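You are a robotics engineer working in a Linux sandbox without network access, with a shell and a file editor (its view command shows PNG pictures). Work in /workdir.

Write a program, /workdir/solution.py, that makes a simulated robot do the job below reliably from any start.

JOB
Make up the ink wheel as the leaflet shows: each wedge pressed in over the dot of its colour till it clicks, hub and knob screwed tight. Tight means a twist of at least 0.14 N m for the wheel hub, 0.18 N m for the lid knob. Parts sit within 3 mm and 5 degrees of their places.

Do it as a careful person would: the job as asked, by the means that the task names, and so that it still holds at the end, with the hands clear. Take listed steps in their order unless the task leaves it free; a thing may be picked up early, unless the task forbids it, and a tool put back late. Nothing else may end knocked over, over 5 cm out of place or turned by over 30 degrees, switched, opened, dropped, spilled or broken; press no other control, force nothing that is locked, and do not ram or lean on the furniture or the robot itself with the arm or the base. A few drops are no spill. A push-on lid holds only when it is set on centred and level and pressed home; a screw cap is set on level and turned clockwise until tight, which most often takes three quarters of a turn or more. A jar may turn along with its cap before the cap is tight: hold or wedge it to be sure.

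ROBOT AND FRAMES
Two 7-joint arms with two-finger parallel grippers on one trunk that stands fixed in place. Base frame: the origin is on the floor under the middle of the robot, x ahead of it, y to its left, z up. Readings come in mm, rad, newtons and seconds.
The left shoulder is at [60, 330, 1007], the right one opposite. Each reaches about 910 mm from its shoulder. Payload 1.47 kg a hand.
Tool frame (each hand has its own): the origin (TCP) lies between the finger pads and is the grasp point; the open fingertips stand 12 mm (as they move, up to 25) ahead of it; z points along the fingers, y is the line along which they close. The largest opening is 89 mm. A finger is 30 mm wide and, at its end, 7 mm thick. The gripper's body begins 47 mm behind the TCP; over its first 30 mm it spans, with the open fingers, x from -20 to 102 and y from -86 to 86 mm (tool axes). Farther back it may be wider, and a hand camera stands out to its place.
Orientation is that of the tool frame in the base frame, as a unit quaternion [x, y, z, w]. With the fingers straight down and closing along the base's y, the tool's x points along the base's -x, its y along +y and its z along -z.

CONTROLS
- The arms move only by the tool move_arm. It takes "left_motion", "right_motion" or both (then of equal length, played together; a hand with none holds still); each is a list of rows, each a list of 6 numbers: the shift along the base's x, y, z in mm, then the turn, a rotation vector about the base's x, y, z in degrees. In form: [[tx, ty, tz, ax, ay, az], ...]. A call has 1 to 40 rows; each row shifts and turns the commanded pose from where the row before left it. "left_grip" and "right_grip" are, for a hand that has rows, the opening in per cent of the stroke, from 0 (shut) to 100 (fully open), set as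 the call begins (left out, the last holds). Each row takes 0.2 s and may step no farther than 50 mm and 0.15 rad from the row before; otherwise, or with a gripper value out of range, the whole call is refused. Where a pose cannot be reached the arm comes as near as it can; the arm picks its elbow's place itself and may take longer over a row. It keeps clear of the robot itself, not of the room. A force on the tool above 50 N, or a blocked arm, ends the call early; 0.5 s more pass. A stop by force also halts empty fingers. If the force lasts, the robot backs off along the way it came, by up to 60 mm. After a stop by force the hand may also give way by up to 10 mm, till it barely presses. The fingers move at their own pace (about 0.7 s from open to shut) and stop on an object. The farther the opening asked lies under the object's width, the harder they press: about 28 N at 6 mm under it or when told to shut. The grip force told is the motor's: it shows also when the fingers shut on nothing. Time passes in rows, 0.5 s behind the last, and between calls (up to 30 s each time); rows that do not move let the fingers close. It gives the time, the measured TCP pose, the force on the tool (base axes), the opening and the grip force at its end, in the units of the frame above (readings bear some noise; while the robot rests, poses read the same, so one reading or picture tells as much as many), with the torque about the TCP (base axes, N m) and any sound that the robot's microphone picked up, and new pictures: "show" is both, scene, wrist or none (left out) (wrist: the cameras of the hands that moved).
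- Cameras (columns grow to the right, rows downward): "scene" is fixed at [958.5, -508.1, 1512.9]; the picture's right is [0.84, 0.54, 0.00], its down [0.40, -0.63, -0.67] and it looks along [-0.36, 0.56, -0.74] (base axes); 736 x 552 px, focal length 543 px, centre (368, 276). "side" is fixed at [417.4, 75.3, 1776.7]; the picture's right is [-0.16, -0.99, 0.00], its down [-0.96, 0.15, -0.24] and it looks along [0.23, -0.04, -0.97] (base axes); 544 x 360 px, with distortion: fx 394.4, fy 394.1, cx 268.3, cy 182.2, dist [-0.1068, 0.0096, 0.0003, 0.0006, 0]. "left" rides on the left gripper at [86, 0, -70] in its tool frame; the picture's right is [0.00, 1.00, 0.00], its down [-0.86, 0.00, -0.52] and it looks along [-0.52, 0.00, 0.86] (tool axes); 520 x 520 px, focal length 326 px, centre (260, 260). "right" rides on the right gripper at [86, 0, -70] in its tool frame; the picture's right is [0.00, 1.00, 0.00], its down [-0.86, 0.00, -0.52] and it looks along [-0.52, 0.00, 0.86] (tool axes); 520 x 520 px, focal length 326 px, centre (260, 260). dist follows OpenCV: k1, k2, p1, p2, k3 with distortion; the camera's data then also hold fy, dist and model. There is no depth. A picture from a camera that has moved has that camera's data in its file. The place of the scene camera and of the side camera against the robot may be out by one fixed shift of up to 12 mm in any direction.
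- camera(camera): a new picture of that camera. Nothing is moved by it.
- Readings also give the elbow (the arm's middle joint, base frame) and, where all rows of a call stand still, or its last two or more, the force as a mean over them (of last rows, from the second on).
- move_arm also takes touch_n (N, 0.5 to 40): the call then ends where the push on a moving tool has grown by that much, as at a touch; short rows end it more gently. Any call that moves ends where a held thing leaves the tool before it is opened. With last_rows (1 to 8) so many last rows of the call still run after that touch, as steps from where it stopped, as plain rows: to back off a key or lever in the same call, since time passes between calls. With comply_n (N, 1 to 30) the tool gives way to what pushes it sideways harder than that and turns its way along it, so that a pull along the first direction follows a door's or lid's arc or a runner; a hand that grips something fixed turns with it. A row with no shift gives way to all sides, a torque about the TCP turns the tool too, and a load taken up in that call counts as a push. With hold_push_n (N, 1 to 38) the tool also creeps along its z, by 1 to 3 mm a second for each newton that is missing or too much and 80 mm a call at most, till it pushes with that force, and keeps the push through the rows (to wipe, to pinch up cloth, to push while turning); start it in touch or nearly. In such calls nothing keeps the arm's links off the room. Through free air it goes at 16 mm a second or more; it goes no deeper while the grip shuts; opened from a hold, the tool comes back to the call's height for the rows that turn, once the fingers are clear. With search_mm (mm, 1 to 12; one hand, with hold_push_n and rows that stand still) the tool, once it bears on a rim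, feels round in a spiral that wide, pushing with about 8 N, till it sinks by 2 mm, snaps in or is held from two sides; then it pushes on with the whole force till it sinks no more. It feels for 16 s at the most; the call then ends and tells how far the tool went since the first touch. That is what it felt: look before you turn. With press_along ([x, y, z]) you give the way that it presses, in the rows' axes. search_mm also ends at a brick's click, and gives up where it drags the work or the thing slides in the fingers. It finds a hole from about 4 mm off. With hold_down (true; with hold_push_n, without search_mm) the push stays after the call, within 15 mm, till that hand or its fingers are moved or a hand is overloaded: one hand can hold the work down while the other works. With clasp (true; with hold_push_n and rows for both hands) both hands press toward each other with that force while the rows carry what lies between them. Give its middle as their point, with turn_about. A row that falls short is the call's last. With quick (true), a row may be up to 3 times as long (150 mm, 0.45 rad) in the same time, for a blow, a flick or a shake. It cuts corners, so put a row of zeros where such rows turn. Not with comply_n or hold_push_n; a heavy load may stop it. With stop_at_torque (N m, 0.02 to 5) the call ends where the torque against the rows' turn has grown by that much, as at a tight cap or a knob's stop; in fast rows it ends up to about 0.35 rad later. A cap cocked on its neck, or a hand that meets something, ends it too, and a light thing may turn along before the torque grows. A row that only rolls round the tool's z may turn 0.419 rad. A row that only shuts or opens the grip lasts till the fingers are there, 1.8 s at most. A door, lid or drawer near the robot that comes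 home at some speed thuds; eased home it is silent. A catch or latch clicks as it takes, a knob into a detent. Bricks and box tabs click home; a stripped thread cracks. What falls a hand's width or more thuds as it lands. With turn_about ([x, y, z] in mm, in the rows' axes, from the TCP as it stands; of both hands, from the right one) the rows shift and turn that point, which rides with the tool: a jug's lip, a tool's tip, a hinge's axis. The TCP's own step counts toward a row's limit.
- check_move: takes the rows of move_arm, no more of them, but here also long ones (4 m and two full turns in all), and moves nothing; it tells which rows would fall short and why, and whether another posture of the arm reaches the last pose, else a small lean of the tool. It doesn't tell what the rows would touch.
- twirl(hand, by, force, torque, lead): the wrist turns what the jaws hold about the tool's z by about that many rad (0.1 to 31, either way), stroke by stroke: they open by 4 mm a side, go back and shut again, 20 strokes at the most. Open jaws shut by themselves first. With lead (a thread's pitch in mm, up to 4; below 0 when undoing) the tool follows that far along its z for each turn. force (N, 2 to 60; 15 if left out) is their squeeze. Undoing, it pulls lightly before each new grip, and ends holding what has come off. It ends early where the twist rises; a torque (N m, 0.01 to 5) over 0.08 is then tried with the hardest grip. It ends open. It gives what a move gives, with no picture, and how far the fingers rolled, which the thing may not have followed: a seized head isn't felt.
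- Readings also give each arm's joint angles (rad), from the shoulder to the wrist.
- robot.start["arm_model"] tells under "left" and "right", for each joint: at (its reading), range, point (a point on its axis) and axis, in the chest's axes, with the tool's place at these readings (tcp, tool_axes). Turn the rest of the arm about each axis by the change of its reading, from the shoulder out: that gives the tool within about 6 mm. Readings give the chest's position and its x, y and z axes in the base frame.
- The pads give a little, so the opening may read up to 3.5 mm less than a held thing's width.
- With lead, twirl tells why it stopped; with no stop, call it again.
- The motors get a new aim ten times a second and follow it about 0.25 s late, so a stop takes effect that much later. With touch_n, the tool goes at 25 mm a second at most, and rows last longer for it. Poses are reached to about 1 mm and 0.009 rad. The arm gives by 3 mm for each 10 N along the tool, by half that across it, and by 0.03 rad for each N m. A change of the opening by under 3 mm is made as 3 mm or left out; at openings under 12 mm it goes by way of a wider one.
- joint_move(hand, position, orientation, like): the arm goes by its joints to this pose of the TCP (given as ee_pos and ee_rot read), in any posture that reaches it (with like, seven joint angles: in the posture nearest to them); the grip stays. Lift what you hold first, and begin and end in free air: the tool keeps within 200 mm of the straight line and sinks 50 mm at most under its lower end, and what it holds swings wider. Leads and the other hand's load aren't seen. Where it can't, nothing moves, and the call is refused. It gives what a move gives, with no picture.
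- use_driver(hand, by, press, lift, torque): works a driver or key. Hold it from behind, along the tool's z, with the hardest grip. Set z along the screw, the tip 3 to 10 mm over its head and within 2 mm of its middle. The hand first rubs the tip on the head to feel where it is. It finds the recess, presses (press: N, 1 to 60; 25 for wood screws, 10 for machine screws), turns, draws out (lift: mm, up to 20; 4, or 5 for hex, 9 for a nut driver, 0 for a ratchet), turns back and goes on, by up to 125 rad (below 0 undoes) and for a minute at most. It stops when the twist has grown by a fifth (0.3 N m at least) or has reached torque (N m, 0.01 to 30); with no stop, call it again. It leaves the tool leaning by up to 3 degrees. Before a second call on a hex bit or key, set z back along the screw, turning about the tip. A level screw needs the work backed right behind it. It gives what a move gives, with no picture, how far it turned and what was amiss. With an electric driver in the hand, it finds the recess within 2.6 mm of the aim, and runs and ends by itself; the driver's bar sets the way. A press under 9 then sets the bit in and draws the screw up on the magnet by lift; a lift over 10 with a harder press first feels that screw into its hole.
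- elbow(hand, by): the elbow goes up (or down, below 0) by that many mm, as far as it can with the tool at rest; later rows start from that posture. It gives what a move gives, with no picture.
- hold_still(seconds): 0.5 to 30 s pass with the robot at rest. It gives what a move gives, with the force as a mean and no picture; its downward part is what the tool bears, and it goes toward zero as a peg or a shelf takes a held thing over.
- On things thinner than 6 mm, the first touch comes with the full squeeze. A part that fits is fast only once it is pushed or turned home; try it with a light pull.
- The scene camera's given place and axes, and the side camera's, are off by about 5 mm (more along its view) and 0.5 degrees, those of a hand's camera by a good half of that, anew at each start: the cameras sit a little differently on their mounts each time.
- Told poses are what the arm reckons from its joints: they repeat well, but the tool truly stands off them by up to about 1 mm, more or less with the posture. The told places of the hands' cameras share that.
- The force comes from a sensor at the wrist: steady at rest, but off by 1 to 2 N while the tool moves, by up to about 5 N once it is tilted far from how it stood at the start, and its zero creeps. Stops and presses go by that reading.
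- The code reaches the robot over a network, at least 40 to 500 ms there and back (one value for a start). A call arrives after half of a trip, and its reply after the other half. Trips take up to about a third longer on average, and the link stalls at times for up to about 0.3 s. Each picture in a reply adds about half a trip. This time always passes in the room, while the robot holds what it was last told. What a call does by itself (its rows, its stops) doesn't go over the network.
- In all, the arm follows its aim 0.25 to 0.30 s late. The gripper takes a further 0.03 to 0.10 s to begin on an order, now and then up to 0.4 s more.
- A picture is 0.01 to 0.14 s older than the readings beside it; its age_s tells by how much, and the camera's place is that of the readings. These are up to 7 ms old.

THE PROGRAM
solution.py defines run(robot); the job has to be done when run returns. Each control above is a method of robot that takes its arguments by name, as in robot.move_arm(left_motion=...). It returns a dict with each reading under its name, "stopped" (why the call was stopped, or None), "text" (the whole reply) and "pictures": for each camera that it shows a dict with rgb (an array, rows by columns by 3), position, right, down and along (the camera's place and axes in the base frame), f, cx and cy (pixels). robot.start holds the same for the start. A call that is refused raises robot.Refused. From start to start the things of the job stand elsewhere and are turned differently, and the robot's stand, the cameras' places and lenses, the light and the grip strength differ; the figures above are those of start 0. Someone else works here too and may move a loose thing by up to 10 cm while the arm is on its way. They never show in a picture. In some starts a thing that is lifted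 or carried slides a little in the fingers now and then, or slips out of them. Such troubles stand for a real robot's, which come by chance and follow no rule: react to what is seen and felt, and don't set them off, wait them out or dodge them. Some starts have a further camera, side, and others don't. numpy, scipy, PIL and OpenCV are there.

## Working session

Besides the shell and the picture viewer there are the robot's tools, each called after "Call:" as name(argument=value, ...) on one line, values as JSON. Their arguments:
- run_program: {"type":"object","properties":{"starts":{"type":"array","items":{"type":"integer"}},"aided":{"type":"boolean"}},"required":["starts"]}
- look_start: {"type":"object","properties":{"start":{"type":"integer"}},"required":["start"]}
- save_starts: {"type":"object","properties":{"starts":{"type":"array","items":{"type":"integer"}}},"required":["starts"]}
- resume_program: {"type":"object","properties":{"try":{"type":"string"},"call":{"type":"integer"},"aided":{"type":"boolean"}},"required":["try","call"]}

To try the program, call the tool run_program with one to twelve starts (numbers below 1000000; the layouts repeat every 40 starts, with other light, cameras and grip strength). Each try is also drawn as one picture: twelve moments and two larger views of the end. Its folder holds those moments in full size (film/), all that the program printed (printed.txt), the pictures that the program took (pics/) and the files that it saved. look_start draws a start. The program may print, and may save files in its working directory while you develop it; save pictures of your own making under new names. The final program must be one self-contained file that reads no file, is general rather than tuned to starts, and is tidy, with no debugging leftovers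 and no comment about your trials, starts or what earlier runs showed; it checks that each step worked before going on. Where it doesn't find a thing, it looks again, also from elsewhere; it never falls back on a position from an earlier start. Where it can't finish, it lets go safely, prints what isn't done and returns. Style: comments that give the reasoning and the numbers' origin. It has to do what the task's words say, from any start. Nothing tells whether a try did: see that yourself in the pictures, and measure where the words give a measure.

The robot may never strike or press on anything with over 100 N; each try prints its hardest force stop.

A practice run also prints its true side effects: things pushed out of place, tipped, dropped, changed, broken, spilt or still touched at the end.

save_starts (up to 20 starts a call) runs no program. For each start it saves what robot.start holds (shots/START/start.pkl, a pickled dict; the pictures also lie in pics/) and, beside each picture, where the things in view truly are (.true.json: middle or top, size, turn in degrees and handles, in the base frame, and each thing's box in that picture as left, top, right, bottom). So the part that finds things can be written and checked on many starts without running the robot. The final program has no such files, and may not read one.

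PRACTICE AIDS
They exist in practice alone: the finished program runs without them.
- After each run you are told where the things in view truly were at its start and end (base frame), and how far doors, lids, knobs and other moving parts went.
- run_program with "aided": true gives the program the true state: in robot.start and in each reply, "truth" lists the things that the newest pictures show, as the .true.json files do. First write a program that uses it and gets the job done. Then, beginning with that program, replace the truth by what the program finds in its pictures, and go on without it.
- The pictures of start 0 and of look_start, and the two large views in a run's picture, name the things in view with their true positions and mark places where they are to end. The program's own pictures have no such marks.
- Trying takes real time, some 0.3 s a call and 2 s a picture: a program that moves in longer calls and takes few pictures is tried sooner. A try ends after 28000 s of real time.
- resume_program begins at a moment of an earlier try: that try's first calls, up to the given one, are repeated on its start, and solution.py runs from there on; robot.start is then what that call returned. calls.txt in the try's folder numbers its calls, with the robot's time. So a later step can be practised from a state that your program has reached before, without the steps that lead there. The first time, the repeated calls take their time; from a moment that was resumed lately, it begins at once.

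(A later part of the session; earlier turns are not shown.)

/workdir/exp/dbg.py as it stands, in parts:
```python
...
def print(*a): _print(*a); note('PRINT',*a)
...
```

```bash
cd /workdir; ls runs/033_start68/pics | grep png | tr '\n' ' '; ls runs/033_start68/film
```

```text
000_left.png 000_right.png 000_scene.png 000_side.png 006_left.png 011_right.png 014_right.png 020_right.png 023_right.png 025_right.png 028_right.png 031_right.png 034_right.png 037_right.png 056_right.png 066_left.png 069_left.png 071_left.png 074_left.png 077_left.png 079_left.png 082_left.png 084_left.png 087_left.png 101_left.png 104_left.png 106_left.png 109_left.png 111_left.png 113_left.png 117_left.png 120_left.png 140_left.png 142_left.png 153_left.png 177_right.png 190_right.png 198_left.png 203_left.png 212_left.png 232_left.png 235_left.png 248_left.png 271_right.png 284_right.png 291_left.png 293_left.png 301_left.png 322_left.png 325_left.png 327_left.png 329_left.png 332_left.png 343_left.png 362_left.png 364_left.png 376_left.png 399_right.png 413_right.png 420_left.png 423_left.png 435_left.png 453_left.png 455_left.png 468_left.png 470_left.png 472_left.png 474_left.png 476_left.png 478_left.png 487_left.png 503_left.png 506_left.png 517_left.png 540_right.png 542_right.png 550_right.png 563_right.png 639_right.png 641_right.png 651_right.png 664_right.png 666_right.png 673_right.png 675_right.png 683_right.png 694_right.png 00_0s.png
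01_49s.png
02_85s.png
03_150s.png
04_257s.png
05_397s.png
06_546s.png
07_753s.png
08_929s.png
09_1147s.png
10_1339s.png
11_1582s.png
```

View /workdir/runs/033_start68/film.png

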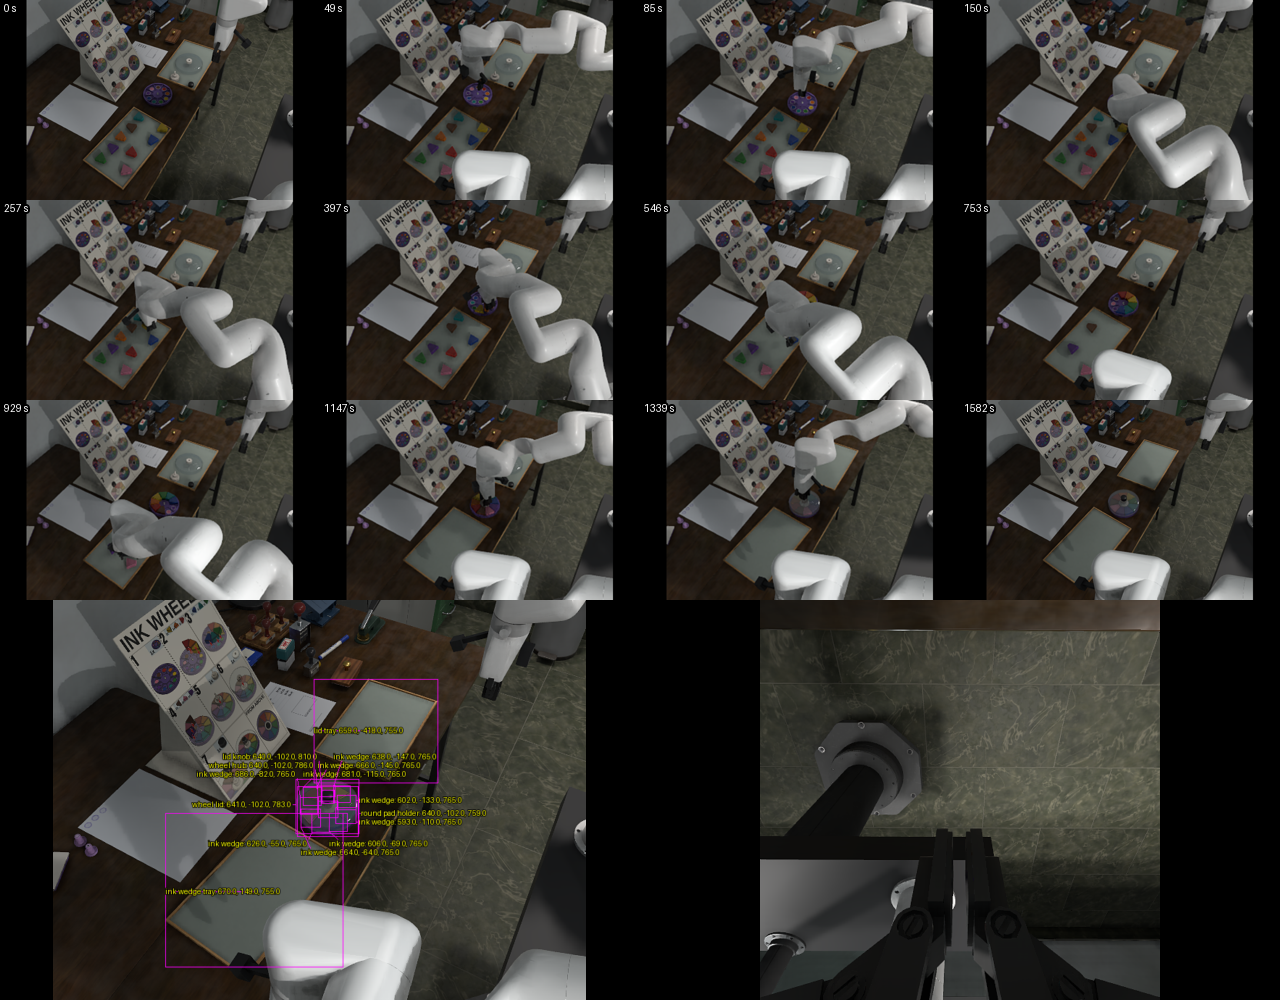

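```bash
cd /workdir && python3 - <<'EOF'
import cv2,numpy as np
ims=[]
for n in ('071_left','190_right','284_right','413_right','563_right','694_right'):
    im=cv2.imread(f'runs/033_start68/pics/{n}.png'); im=(255*(im/255.)**0.7).astype(np.uint8)
    cv2.putText(im,n,(8,22),0,0.7,(255,255,255),2); ims.append(im)
cv2.imwrite('v/final68.png',np.vstack([np.hstack(ims[:3]),np.hstack(ims[3:])]))
EOF
```

```text
(no output)
```

View /workdir/v/final68.png

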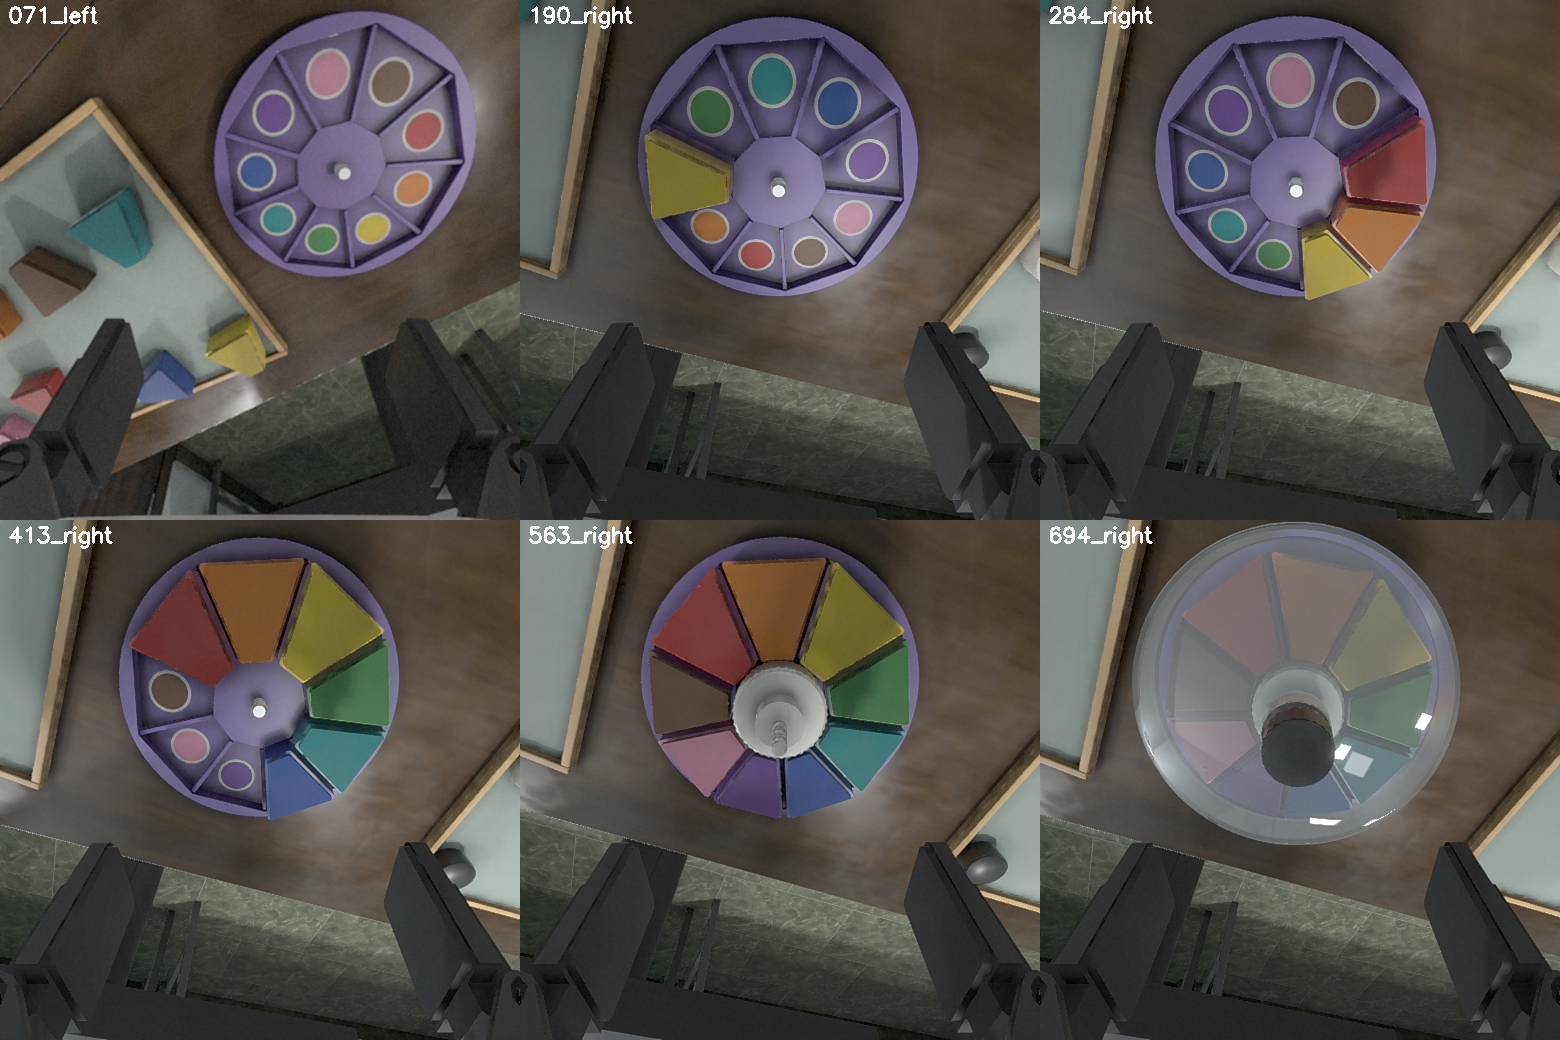

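Call:
run_program(starts=[77,78,1002,2003,3004,4011,5015,6027,7029,8005])

```text
start 77: the program ran to its end; ended at 1299 s after 650 calls; force stops 0; side effects: none; picture: runs/034_start77/film.png
truly, at the start (base frame, mm): round pad holder middle [705.0, 24.0, 759.0], turned -88.0 degrees; ink wedge middle [640.0, 364.0, 765.0], turned -101.0 degrees; ink wedge middle [726.0, 321.0, 765.0], turned -56.0 degrees; ink wedge middle [591.0, 237.0, 765.0], turned 71.0 degrees; ink wedge middle [739.0, 442.0, 765.0], turned 19.0 degrees; ink wedge middle [711.0, 205.0, 765.0], turned 64.0 degrees; ink wedge middle [628.0, 306.0, 765.0], turned -71.0 degrees; ink wedge middle [720.0, 383.0, 765.0], turned -41.0 degrees; ink wedge middle [633.0, 459.0, 765.0], turned 72.0 degrees; ink wedge middle [706.0, 261.0, 765.0], turned 49.0 degrees; wheel lid middle [662.0, -341.0, 773.0], turned 131.0 degrees; wheel hub middle [735.0, -166.0, 781.0], turned -158.0 degrees; lid knob middle [676.0, -190.0, 764.0], turned -18.0 degrees
truly, at the end (base frame, mm): round pad holder middle [682.0, 8.0, 759.0], turned -53.0 degrees; ink wedge middle [716.0, 33.0, 765.0], turned -53.0 degrees; ink wedge middle [731.0, 3.0, 765.0], turned -54.0 degrees; ink wedge middle [716.0, -21.0, 765.0], turned -53.0 degrees; ink wedge middle [684.0, -41.0, 765.0], turned -53.0 degrees; ink wedge middle [660.0, -35.0, 765.0], turned -54.0 degrees; ink wedge middle [635.0, -1.0, 765.0], turned -54.0 degrees; ink wedge middle [635.0, 24.0, 765.0], turned -54.0 degrees; ink wedge middle [664.0, 49.0, 765.0], turned -53.0 degrees; ink wedge middle [692.0, 56.0, 765.0], turned -53.0 degrees; wheel lid middle [681.0, 8.0, 783.0], turned -160.0 degrees; wheel hub middle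 [682.0, 8.0, 786.0], turned -118.0 degrees; lid knob middle [682.0, 8.0, 810.0], turned 23.0 degrees; ink wedge tray middle [679.0, 332.0, 755.0], turned -96.0 degrees; lid tray middle [669.0, -257.0, 755.0], turned -89.0 degrees
The ink wheel is made up.

start 78: the program ran to its end; ended at 1639 s after 689 calls; force stops 0; side effects: none; picture: runs/034_start78/film.png
truly, at the start (base frame, mm): round pad holder middle [703.0, 28.0, 759.0], turned -97.0 degrees; ink wedge middle [647.0, 359.0, 765.0], turned -93.0 degrees; ink wedge middle [738.0, 328.0, 765.0], turned -48.0 degrees; ink wedge middle [652.0, 234.0, 765.0], turned -3.0 degrees; ink wedge middle [734.0, 449.0, 765.0], turned 27.0 degrees; ink wedge middle [740.0, 211.0, 765.0], turned 72.0 degrees; ink wedge middle [644.0, 299.0, 765.0], turned -63.0 degrees; ink wedge middle [724.0, 388.0, 765.0], turned -33.0 degrees; ink wedge middle [628.0, 435.0, 765.0], turned 111.0 degrees; ink wedge middle [727.0, 265.0, 765.0], turned 57.0 degrees; wheel lid middle [613.0, -340.0, 773.0], turned -167.0 degrees; wheel hub middle [713.0, -175.0, 781.0], turned 163.0 degrees; lid knob middle [571.0, -209.0, 764.0], turned 178.0 degrees
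truly, at the end (base frame, mm): round pad holder middle [681.0, 10.0, 759.0], turned -71.0 degrees; ink wedge middle [722.0, 24.0, 765.0], turned -71.0 degrees; ink wedge middle [727.0, -9.0, 765.0], turned -71.0 degrees; ink wedge middle [705.0, -28.0, 765.0], turned -71.0 degrees; ink wedge middle [668.0, -38.0, 765.0], turned -71.0 degrees; ink wedge middle [647.0, -24.0, 765.0], turned -71.0 degrees; ink wedge middle [634.0, 16.0, 765.0], turned -71.0 degrees; ink wedge middle [642.0, 39.0, 765.0], turned -71.0 degrees; ink wedge middle [677.0, 55.0, 765.0], turned -71.0 degrees; ink wedge middle [706.0, 53.0, 765.0], turned -71.0 degrees; wheel lid middle [681.0, 9.0, 783.0], turned -112.0 degrees; wheel hub middle [681.0, 10.0, 786.0], turned -175.0 degrees; lid knob middle [681.0, 10.0, 810.0], turned -159.0 degrees; lid tray middle [643.0, -292.0, 755.0], turned -94.0 degrees; ink wedge tray middle [689.0, 332.0, 755.0], turned -88.0 degrees
teal wedge: it did not drop into its pocket
The ink wheel is made up.

start 1002: the program ran to its end; ended at 1552 s after 697 calls; force stops 0; side effects: none; picture: runs/034_start1002/film.png
truly, at the start (base frame, mm): round pad holder middle [744.0, -14.0, 759.0], turned 5.0 degrees; ink wedge middle [639.0, 289.0, 765.0], turned -93.0 degrees; ink wedge middle [731.0, 260.0, 765.0], turned -48.0 degrees; ink wedge middle [618.0, 139.0, 765.0], turned 61.0 degrees; ink wedge middle [725.0, 381.0, 765.0], turned 27.0 degrees; ink wedge middle [734.0, 142.0, 765.0], turned 72.0 degrees; ink wedge middle [637.0, 230.0, 765.0], turned -63.0 degrees; ink wedge middle [716.0, 319.0, 765.0], turned -33.0 degrees; ink wedge middle [602.0, 398.0, 765.0], turned 30.0 degrees; ink wedge middle [720.0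, 197.0, 765.0], turned 57.0 degrees; wheel lid middle [667.0, -315.0, 773.0], turned -12.0 degrees; wheel hub middle [662.0, -162.0, 781.0], turned 5.0 degrees; lid knob middle [605.0, -155.0, 764.0], turned 166.0 degrees; lid tray middle [640.0, -285.0, 755.0], turned -87.0 degrees; ink wedge tray middle [682.0, 263.0, 755.0], turned -88.0 degrees
truly, at the end (base frame, mm): round pad holder middle [689.0, -25.0, 759.0], turned -90.0 degrees; ink wedge middle [732.0, -25.0, 765.0], turned -90.0 degrees; ink wedge middle [727.0, -58.0, 765.0], turned -90.0 degrees; ink wedge middle [700.0, -69.0, 765.0], turned -89.0 degrees; ink wedge middle [662.0, -66.0, 765.0], turned -89.0 degrees; ink wedge middle [647.0, -47.0, 765.0], turned -89.0 degrees; ink wedge middle [646.0, -4.0, 765.0], turned -90.0 degrees; ink wedge middle [661.0, 15.0, 765.0], turned -90.0 degrees; ink wedge middle [700.0, 19.0, 765.0], turned -90.0 degrees; ink wedge middle [726.0, 8.0, 765.0], turned -89.0 degrees; wheel lid middle [689.0, -25.0, 783.0], turned 18.0 degrees; wheel hub middle [689.0, -25.0, 786.0], turned 5.0 degrees; lid knob middle [689.0, -25.0, 810.0], turned 163.0 degrees; lid tray middle [640.0, -285.0, 755.0], turned -87.0 degrees; ink wedge tray middle [682.0, 263.0, 755.0], turned -88.0 degrees
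yellow wedge: it slipped out of the fingers
yellow wedge: the holder is not where it was
The ink wheel is made up.

start 2003: the program ran to its end; ended at 1424 s after 680 calls; force stops 0; side effects: none; picture: runs/034_start2003/film.png
truly, at the start (base frame, mm): round pad holder middle [732.0, -63.0, 759.0], turned -155.0 degrees; ink wedge middle [663.0, 269.0, 765.0], turned -94.0 degrees; ink wedge middle [755.0, 237.0, 765.0], turned -49.0 degrees; ink wedge middle [667.0, 144.0, 765.0], turned -4.0 degrees; ink wedge middle [751.0, 358.0, 765.0], turned 26.0 degrees; ink wedge middle [754.0, 120.0, 765.0], turned 71.0 degrees; ink wedge middle [660.0, 210.0, 765.0], turned -64.0 degrees; ink wedge middle [741.0, 297.0, 765.0], turned -34.0 degrees; ink wedge middle [660.0, 336.0, 765.0], turned 11.0 degrees; ink wedge middle [742.0, 174.0, 765.0], turned 56.0 degrees; wheel lid middle [649.0, -381.0, 773.0], turned -94.0 degrees; wheel hub middle [679.0, -225.0, 781.0], turned -46.0 degrees; lid knob middle [616.0, -233.0, 764.0], turned -94.0 degrees; lid tray middle [651.0, -346.0, 755.0], turned -94.0 degrees
truly, at the end (base frame, mm): round pad holder middle [691.0, -42.0, 759.0], turned -89.0 degrees; ink wedge middle [734.0, -41.0, 765.0], turned -89.0 degrees; ink wedge middle [729.0, -74.0, 765.0], turned -89.0 degrees; ink wedge middle [702.0, -85.0, 765.0], turned -89.0 degrees; ink wedge middle [664.0, -83.0, 765.0], turned -89.0 degrees; ink wedge middle [648.0, -63.0, 765.0], turned -89.0 degrees; ink wedge middle [648.0, -21.0, 765.0], turned -89.0 degrees; ink wedge middle [662.0, -1.0, 765.0], turned -89.0 degrees; ink wedge middle [701.0, 2.0, 765.0], turned -89.0 degrees; ink wedge middle [727.0, -8.0, 765.0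], turned -89.0 degrees; wheel lid middle [690.0, -42.0, 783.0], turned -54.0 degrees; wheel hub middle [691.0, -42.0, 786.0], turned -39.0 degrees; lid knob middle [691.0, -42.0, 810.0], turned -85.0 degrees; lid tray middle [651.0, -346.0, 755.0], turned -94.0 degrees; ink wedge tray middle [706.0, 242.0, 755.0], turned -89.0 degrees
The ink wheel is made up.

start 3004: the program ran to its end; ended at 1194 s after 597 calls; force stops 0; side effects: none; picture: runs/034_start3004/film.png
truly, at the start (base frame, mm): round pad holder middle [737.0, -137.0, 759.0], turned 75.0 degrees; ink wedge middle [620.0, 187.0, 765.0], turned -97.0 degrees; ink wedge middle [710.0, 150.0, 765.0], turned -52.0 degrees; ink wedge middle [617.0, 62.0, 765.0], turned -7.0 degrees; ink wedge middle [744.0, 289.0, 765.0], turned 133.0 degrees; ink wedge middle [703.0, 33.0, 765.0], turned 68.0 degrees; ink wedge middle [613.0, 128.0, 765.0], turned -67.0 degrees; ink wedge middle [699.0, 211.0, 765.0], turned -37.0 degrees; ink wedge middle [599.0, 254.0, 765.0], turned -95.0 degrees; ink wedge middle [694.0, 88.0, 765.0], turned 53.0 degrees; wheel lid middle [646.0, -451.0, 773.0], turned -111.0 degrees; wheel hub middle [671.0, -309.0, 781.0], turned -152.0 degrees; lid knob middle [586.0, -273.0, 764.0], turned 132.0 degrees; ink wedge tray middle [661.0, 157.0, 755.0], turned -92.0 degrees; lid tray middle [656.0, -412.0, 755.0], turned -85.0 degrees
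truly, at the end (base frame, mm): round pad holder middle [652.0, -81.0, 759.0], turned -83.0 degrees; ink wedge middle [695.0, -76.0, 765.0], turned -83.0 degrees; ink wedge middle [693.0, -109.0, 765.0], turned -83.0 degrees; ink wedge middle [668.0, -123.0, 765.0], turned -83.0 degrees; ink wedge middle [630.0, -125.0, 765.0], turned -83.0 degrees; ink wedge middle [612.0, -107.0, 765.0], turned -83.0 degrees; ink wedge middle [607.0, -65.0, 765.0], turned -83.0 degrees; ink wedge middle [620.0, -44.0, 765.0], turned -83.0 degrees; ink wedge middle [658.0, -36.0, 765.0], turned -83.0 degrees; ink wedge middle [685.0, -44.0, 765.0], turned -83.0 degrees; wheel lid middle [653.0, -81.0, 783.0], turned -63.0 degrees; wheel hub middle [652.0, -81.0, 786.0], turned -128.0 degrees; lid knob middle [652.0, -81.0, 810.0], turned 147.0 degrees; lid tray middle [657.0, -412.0, 755.0], turned -85.0 degrees; ink wedge tray middle [661.0, 157.0, 755.0], turned -92.0 degrees
The ink wheel is made up.

start 4011: the program ran to its end; ended at 1550 s after 747 calls; force stops 0; side effects: none; picture: runs/034_start4011/film.png
truly, at the start (base frame, mm): round pad holder middle [731.0, -104.0, 759.0], turned 106.0 degrees; ink wedge middle [676.0, 243.0, 765.0], turned -98.0 degrees; ink wedge middle [765.0, 205.0, 765.0], turned -53.0 degrees; ink wedge middle [677.0, 71.0, 765.0], turned 139.0 degrees; ink wedge middle [770.0, 327.0, 765.0], turned 22.0 degrees; ink wedge middle [747.0, 67.0, 765.0], turned -26.0 degrees; ink wedge middle [660.0, 157.0, 765.0], turned 139.0 degrees; ink wedge middle [755.0, 266.0, 765.0], turned -38.0 degrees; ink wedge middle [678.0, 310.0, 765.0], turned 7.0 degrees; ink wedge middle [749.0, 144.0, 765.0], turned 52.0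 degrees; wheel lid middle [682.0, -463.0, 773.0], turned 158.0 degrees; wheel hub middle [744.0, -271.0, 781.0], turned -88.0 degrees; lid knob middle [691.0, -312.0, 764.0], turned 67.0 degrees
truly, at the end (base frame, mm): round pad holder middle [660.0, -73.0, 759.0], turned -118.0 degrees; ink wedge middle [698.0, -93.0, 765.0], turned -118.0 degrees; ink wedge middle [678.0, -119.0, 765.0], turned -118.0 degrees; ink wedge middle [649.0, -116.0, 765.0], turned -118.0 degrees; ink wedge middle [617.0, -96.0, 765.0], turned -118.0 degrees; ink wedge middle [612.0, -71.0, 765.0], turned -118.0 degrees; ink wedge middle [632.0, -34.0, 765.0], turned -118.0 degrees; ink wedge middle [655.0, -24.0, 765.0], turned -118.0 degrees; ink wedge middle [690.0, -39.0, 765.0], turned -118.0 degrees; ink wedge middle [708.0, -61.0, 765.0], turned -118.0 degrees; wheel lid middle [660.0, -73.0, 783.0], turned 171.0 degrees; wheel hub middle [660.0, -73.0, 786.0], turned -103.0 degrees; lid knob middle [660.0, -73.0, 810.0], turned 130.0 degrees; lid tray middle [706.0, -382.0, 755.0], turned -88.0 degrees; ink wedge tray middle [717.0, 213.0, 755.0], turned -93.0 degrees
red wedge: it slipped out of the fingers
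lid knob: it slipped out of the fingers
The ink wheel is made up.

start 5015: the program ran to its end; ended at 1506 s after 653 calls; force stops 0; side effects: none; picture: runs/034_start5015/film.png
truly, at the start (base frame, mm): round pad holder middle [722.0, -61.0, 759.0], turned 85.0 degrees; ink wedge middle [660.0, 255.0, 765.0], turned -87.0 degrees; ink wedge middle [754.0, 234.0, 765.0], turned -42.0 degrees; ink wedge middle [704.0, 94.0, 765.0], turned 2.0 degrees; ink wedge middle [737.0, 354.0, 765.0], turned 33.0 degrees; ink wedge middle [767.0, 117.0, 765.0], turned 78.0 degrees; ink wedge middle [654.0, 162.0, 765.0], turned 5.0 degrees; ink wedge middle [733.0, 292.0, 765.0], turned -27.0 degrees; ink wedge middle [649.0, 321.0, 765.0], turned 18.0 degrees; ink wedge middle [749.0, 170.0, 765.0], turned 63.0 degrees; wheel lid middle [690.0, -377.0, 773.0], turned -92.0 degrees; wheel hub middle [765.0, -238.0, 781.0], turned 143.0 degrees; lid knob middle [703.0, -208.0, 764.0], turned -122.0 degrees; lid tray middle [691.0, -342.0, 755.0], turned -92.0 degrees; ink wedge tray middle [705.0, 232.0, 755.0], turned -82.0 degrees
truly, at the end (base frame, mm): round pad holder middle [689.0, -27.0, 759.0], turned -71.0 degrees; ink wedge middle [729.0, -13.0, 765.0], turned -71.0 degrees; ink wedge middle [735.0, -46.0, 765.0], turned -71.0 degrees; ink wedge middle [713.0, -65.0, 765.0], turned -71.0 degrees; ink wedge middle [676.0, -74.0, 765.0], turned -71.0 degrees; ink wedge middle [655.0, -61.0, 765.0], turned -71.0 degrees; ink wedge middle [641.0, -21.0, 765.0], turned -71.0 degrees; ink wedge middle [650.0, 3.0, 765.0], turned -71.0 degrees; ink wedge middle [685.0, 18.0, 765.0], turned -71.0 degrees; ink wedge middle [714.0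, 16.0, 765.0], turned -71.0 degrees; wheel lid middle [689.0, -27.0, 783.0], turned -47.0 degrees; wheel hub middle [689.0, -27.0, 786.0], turned 170.0 degrees; lid knob middle [689.0, -27.0, 810.0], turned -108.0 degrees; lid tray middle [691.0, -342.0, 755.0], turned -92.0 degrees; ink wedge tray middle [705.0, 232.0, 755.0], turned -82.0 degrees
The ink wheel is made up.

start 6027: the program ran to its end; ended at 1629 s after 762 calls; force stops 0; side effects: none; picture: runs/034_start6027/film.png
truly, at the start (base frame, mm): round pad holder middle [656.0, -45.0, 759.0], turned -72.0 degrees; ink wedge middle [640.0, 311.0, 765.0], turned -91.0 degrees; ink wedge middle [733.0, 284.0, 765.0], turned -46.0 degrees; ink wedge middle [637.0, 152.0, 765.0], turned -45.0 degrees; ink wedge middle [723.0, 405.0, 765.0], turned 29.0 degrees; ink wedge middle [641.0, 464.0, 760.0], turned -123.0 degrees; ink wedge middle [617.0, 235.0, 765.0], turned -94.0 degrees; ink wedge middle [715.0, 344.0, 765.0], turned -31.0 degrees; ink wedge middle [633.0, 378.0, 765.0], turned 14.0 degrees; ink wedge middle [764.0, 163.0, 765.0], turned 129.0 degrees; wheel lid middle [615.0, -388.0, 773.0], turned -55.0 degrees; wheel hub middle [655.0, -209.0, 781.0], turned -71.0 degrees; lid knob middle [561.0, -202.0, 764.0], turned 177.0 degrees; lid tray middle [630.0, -346.0, 755.0], turned -89.0 degrees; rocker blotter middle [830.0, -465.0, 778.0], turned -84.0 degrees; invoice middle [905.0, -275.0, 750.0], its own corners [[796.0, -207.0, 750.0], [804.0, -355.0, 750.0], [1014.0, -344.0, 750.0], [1006.0, -196.0, 750.0]], 100% lying open
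truly, at the end (base frame, mm): round pad holder middle [661.0, 35.0, 759.0], turned -109.0 degrees; ink wedge middle [702.0, 21.0, 765.0], turned -109.0 degrees; ink wedge middle [685.0, -8.0, 765.0], turned -109.0 degrees; ink wedge middle [657.0, -10.0, 765.0], turned -109.0 degrees; ink wedge middle [622.0, 6.0, 765.0], turned -109.0 degrees; ink wedge middle [614.0, 29.0, 765.0], turned -109.0 degrees; ink wedge middle [627.0, 69.0, 765.0], turned -109.0 degrees; ink wedge middle [648.0, 83.0, 765.0], turned -110.0 degrees; ink wedge middle [685.0, 73.0, 765.0], turned -109.0 degrees; ink wedge middle [707.0, 54.0, 765.0], turned -109.0 degrees; wheel lid middle [661.0, 35.0, 783.0], turned -61.0 degrees; wheel hub middle [661.0, 35.0, 786.0], turned -83.0 degrees; lid knob middle [661.0, 35.0, 810.0], turned -107.0 degrees; lid tray middle [630.0, -347.0, 755.0], turned -89.0 degrees; ink wedge tray middle [684.0, 286.0, 755.0], turned -86.0 degrees
blue wedge: the fingers did not close on it
lid: it has slid in the fingers
lid: the holder is not where it was
lid knob: it slipped out of the fingers
The ink wheel is made up.

start 7029: the program ran to its end; ended at 1328 s after 661 calls; force stops 0; side effects: none; picture: runs/034_start7029/film.png
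truly, at the start (base frame, mm): round pad holder middle [699.0, -3.0, 759.0], turned 86.0 degrees; ink wedge middle [644.0, 309.0, 765.0], turned -93.0 degrees; ink wedge middle [737.0, 279.0, 765.0], turned -48.0 degrees; ink wedge middle [618.0, 179.0, 765.0], turned 28.0 degrees; ink wedge middle [706.0, 421.0, 765.0], turned 115.0 degrees; ink wedge middle [739.0, 162.0, 765.0], turned 72.0 degrees; ink wedge middle [617.0, 240.0, 765.0], turned -89.0 degrees; ink wedge middle [721.0, 339.0, 765.0], turned -33.0 degrees; ink wedge middle [618.0, 409.0, 765.0], turned -65.0 degrees; ink wedge middle [726.0, 216.0, 765.0], turned 57.0 degrees; wheel lid middle [707.0, -318.0, 773.0], turned 99.0 degrees; wheel hub middle [738.0, -163.0, 781.0], turned -30.0 degrees; lid knob middle [584.0, -258.0, 759.0], turned 112.0 degrees
truly, at the end (base frame, mm): round pad holder middle [682.0, -5.0, 759.0], turned -48.0 degrees; ink wedge middle [714.0, 24.0, 765.0], turned -47.0 degrees; ink wedge middle [732.0, -4.0, 765.0], turned -48.0 degrees; ink wedge middle [719.0, -30.0, 765.0], turned -48.0 degrees; ink wedge middle [689.0, -54.0, 765.0], turned -48.0 degrees; ink wedge middle [665.0, -49.0, 765.0], turned -48.0 degrees; ink wedge middle [636.0, -18.0, 765.0], turned -48.0 degrees; ink wedge middle [634.0, 7.0, 765.0], turned -48.0 degrees; ink wedge middle [661.0, 34.0, 765.0], turned -48.0 degrees; ink wedge middle [688.0, 44.0, 765.0], turned -48.0 degrees; wheel lid middle [682.0, -5.0, 783.0], turned 171.0 degrees; wheel hub middle [682.0, -5.0, 786.0], turned 16.0 degrees; lid knob middle [682.0, -5.0, 810.0], turned -107.0 degrees; ink wedge tray middle [688.0, 282.0, 755.0], turned -88.0 degrees; lid tray middle [713.0, -293.0, 755.0], turned -87.0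 degrees
purple wedge: the fingers did not close on it
lid knob: the fingers landed on something
lid knob: the fingers landed on something
The ink wheel is made up.

start 8005: the program ran to its end; ended at 1562 s after 692 calls; force stops 0; side effects: none; picture: runs/034_start8005/film.png
truly, at the start (base frame, mm): round pad holder middle [677.0, -5.0, 759.0], turned -116.0 degrees; ink wedge middle [604.0, 340.0, 765.0], turned -1.0 degrees; ink wedge middle [712.0, 289.0, 765.0], turned -50.0 degrees; ink wedge middle [617.0, 170.0, 765.0], turned -69.0 degrees; ink wedge middle [711.0, 410.0, 765.0], turned 25.0 degrees; ink wedge middle [709.0, 171.0, 765.0], turned 70.0 degrees; ink wedge middle [616.0, 263.0, 765.0], turned -65.0 degrees; ink wedge middle [699.0, 349.0, 765.0], turned -35.0 degrees; ink wedge middle [607.0, 430.0, 765.0], turned 137.0 degrees; ink wedge middle [698.0, 226.0, 765.0], turned 55.0 degrees; wheel lid middle [619.0, -362.0, 773.0], turned -100.0 degrees; wheel hub middle [692.0, -210.0, 781.0], turned -92.0 degrees; lid knob middle [629.0, -199.0, 764.0], turned 174.0 degrees; ink wedge tray middle [663.0, 294.0, 755.0], turned -90.0 degrees
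truly, at the end (base frame, mm): round pad holder middle [691.0, -4.0, 759.0], turned -112.0 degrees; ink wedge middle [731.0, -20.0, 765.0], turned -112.0 degrees; ink wedge middle [713.0, -49.0, 765.0], turned -112.0 degrees; ink wedge middle [684.0, -48.0, 765.0], turned -112.0 degrees; ink wedge middle [650.0, -31.0, 765.0], turned -112.0 degrees; ink wedge middle [643.0, -7.0, 765.0], turned -112.0 degrees; ink wedge middle [659.0, 32.0, 765.0], turned -112.0 degrees; ink wedge middle [681.0, 44.0, 765.0], turned -112.0 degrees; ink wedge middle [717.0, 32.0, 765.0], turned -113.0 degrees; ink wedge middle [738.0, 12.0, 765.0], turned -113.0 degrees; wheel lid middle [691.0, -4.0, 783.0], turned -85.0 degrees; wheel hub middle [691.0, -4.0, 786.0], turned -108.0 degrees; lid knob middle [691.0, -4.0, 810.0], turned 155.0 degrees; lid tray middle [647.0, -319.0, 755.0], turned -92.0 degrees; ink wedge tray middle [663.0, 294.0, 755.0], turned -90.0 degrees
truly, parts that move: seal press die slides from 0 (shut) to 4 (open) mm: -0 at the start, -0 to -0 on the way, -0 at the end
teal wedge: the fingers landed on something
The ink wheel is made up.
```

```bash
cd /workdir; ls runs/034_start6027/pics | grep png | tail -24 | tr '\n' ' '; echo; head -3 runs/034_start6027/calls.txt | cut -c1-200
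```

```text
484_right.png 492_right.png 505_right.png 578_right.png 580_right.png 589_right.png 600_right.png 603_right.png 605_right.png 607_right.png 609_right.png 613_right.png 616_right.png 626_right.png 645_right.png 647_right.png 659_right.png 661_right.png 663_right.png 665_right.png 667_right.png 669_right.png 678_right.png 702_right.png 
1 0.9 s move_arm
2 6.2 s move_arm
3 11.9 s move_arm
```

```bash
cd /workdir && sed -n '583,601p' runs/034_start6027/calls.txt | tr '\n' ';'; python3 - <<'EOF'
import cv2,numpy as np,json
ims=[]
for n in ('505_right','580_right','589_right','600_right'):
    im=cv2.imread(f'runs/034_start6027/pics/{n}.png'); im=(255*(im/255.)**0.7).astype(np.uint8)
    j=json.load(open(f'runs/034_start6027/pics/{n}.json')); print(n,j.get('position'))
    cv2.putText(im,n,(8,22),0,0.7,(255,255,255),2); ims.append(im)
cv2.imwrite('v/l6027.png',np.vstack([np.hstack(ims[:2]),np.hstack(ims[2:])]))
EOF
```

```text
583 1274.6 s move_arm;584 1280.1 s move_arm;585 1281.0 s move_arm;586 1286.5 s move_arm;587 1289.4 s move_arm;588 1290.3 s move_arm;589 1294.8 s move_arm;590 1296.0 s move_arm;591 1297.7 s move_arm;592 1298.8 s move_arm;593 1299.7 s move_arm;594 1300.8 s move_arm;595 1301.9 s move_arm;596 1304.6 s move_arm;597 1305.5 s move_arm;598 1309.5 s move_arm;599 1310.5 s move_arm;600 1316.1 s move_arm;601 1317.0 s move_arm;505_right [707.3, -15.2, 930.8]
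580_right [618.9, -346.6, 929.7]
589_right [568.6, -35.4, 934.7]
600_right [706.6, -14.1, 928.5]
```

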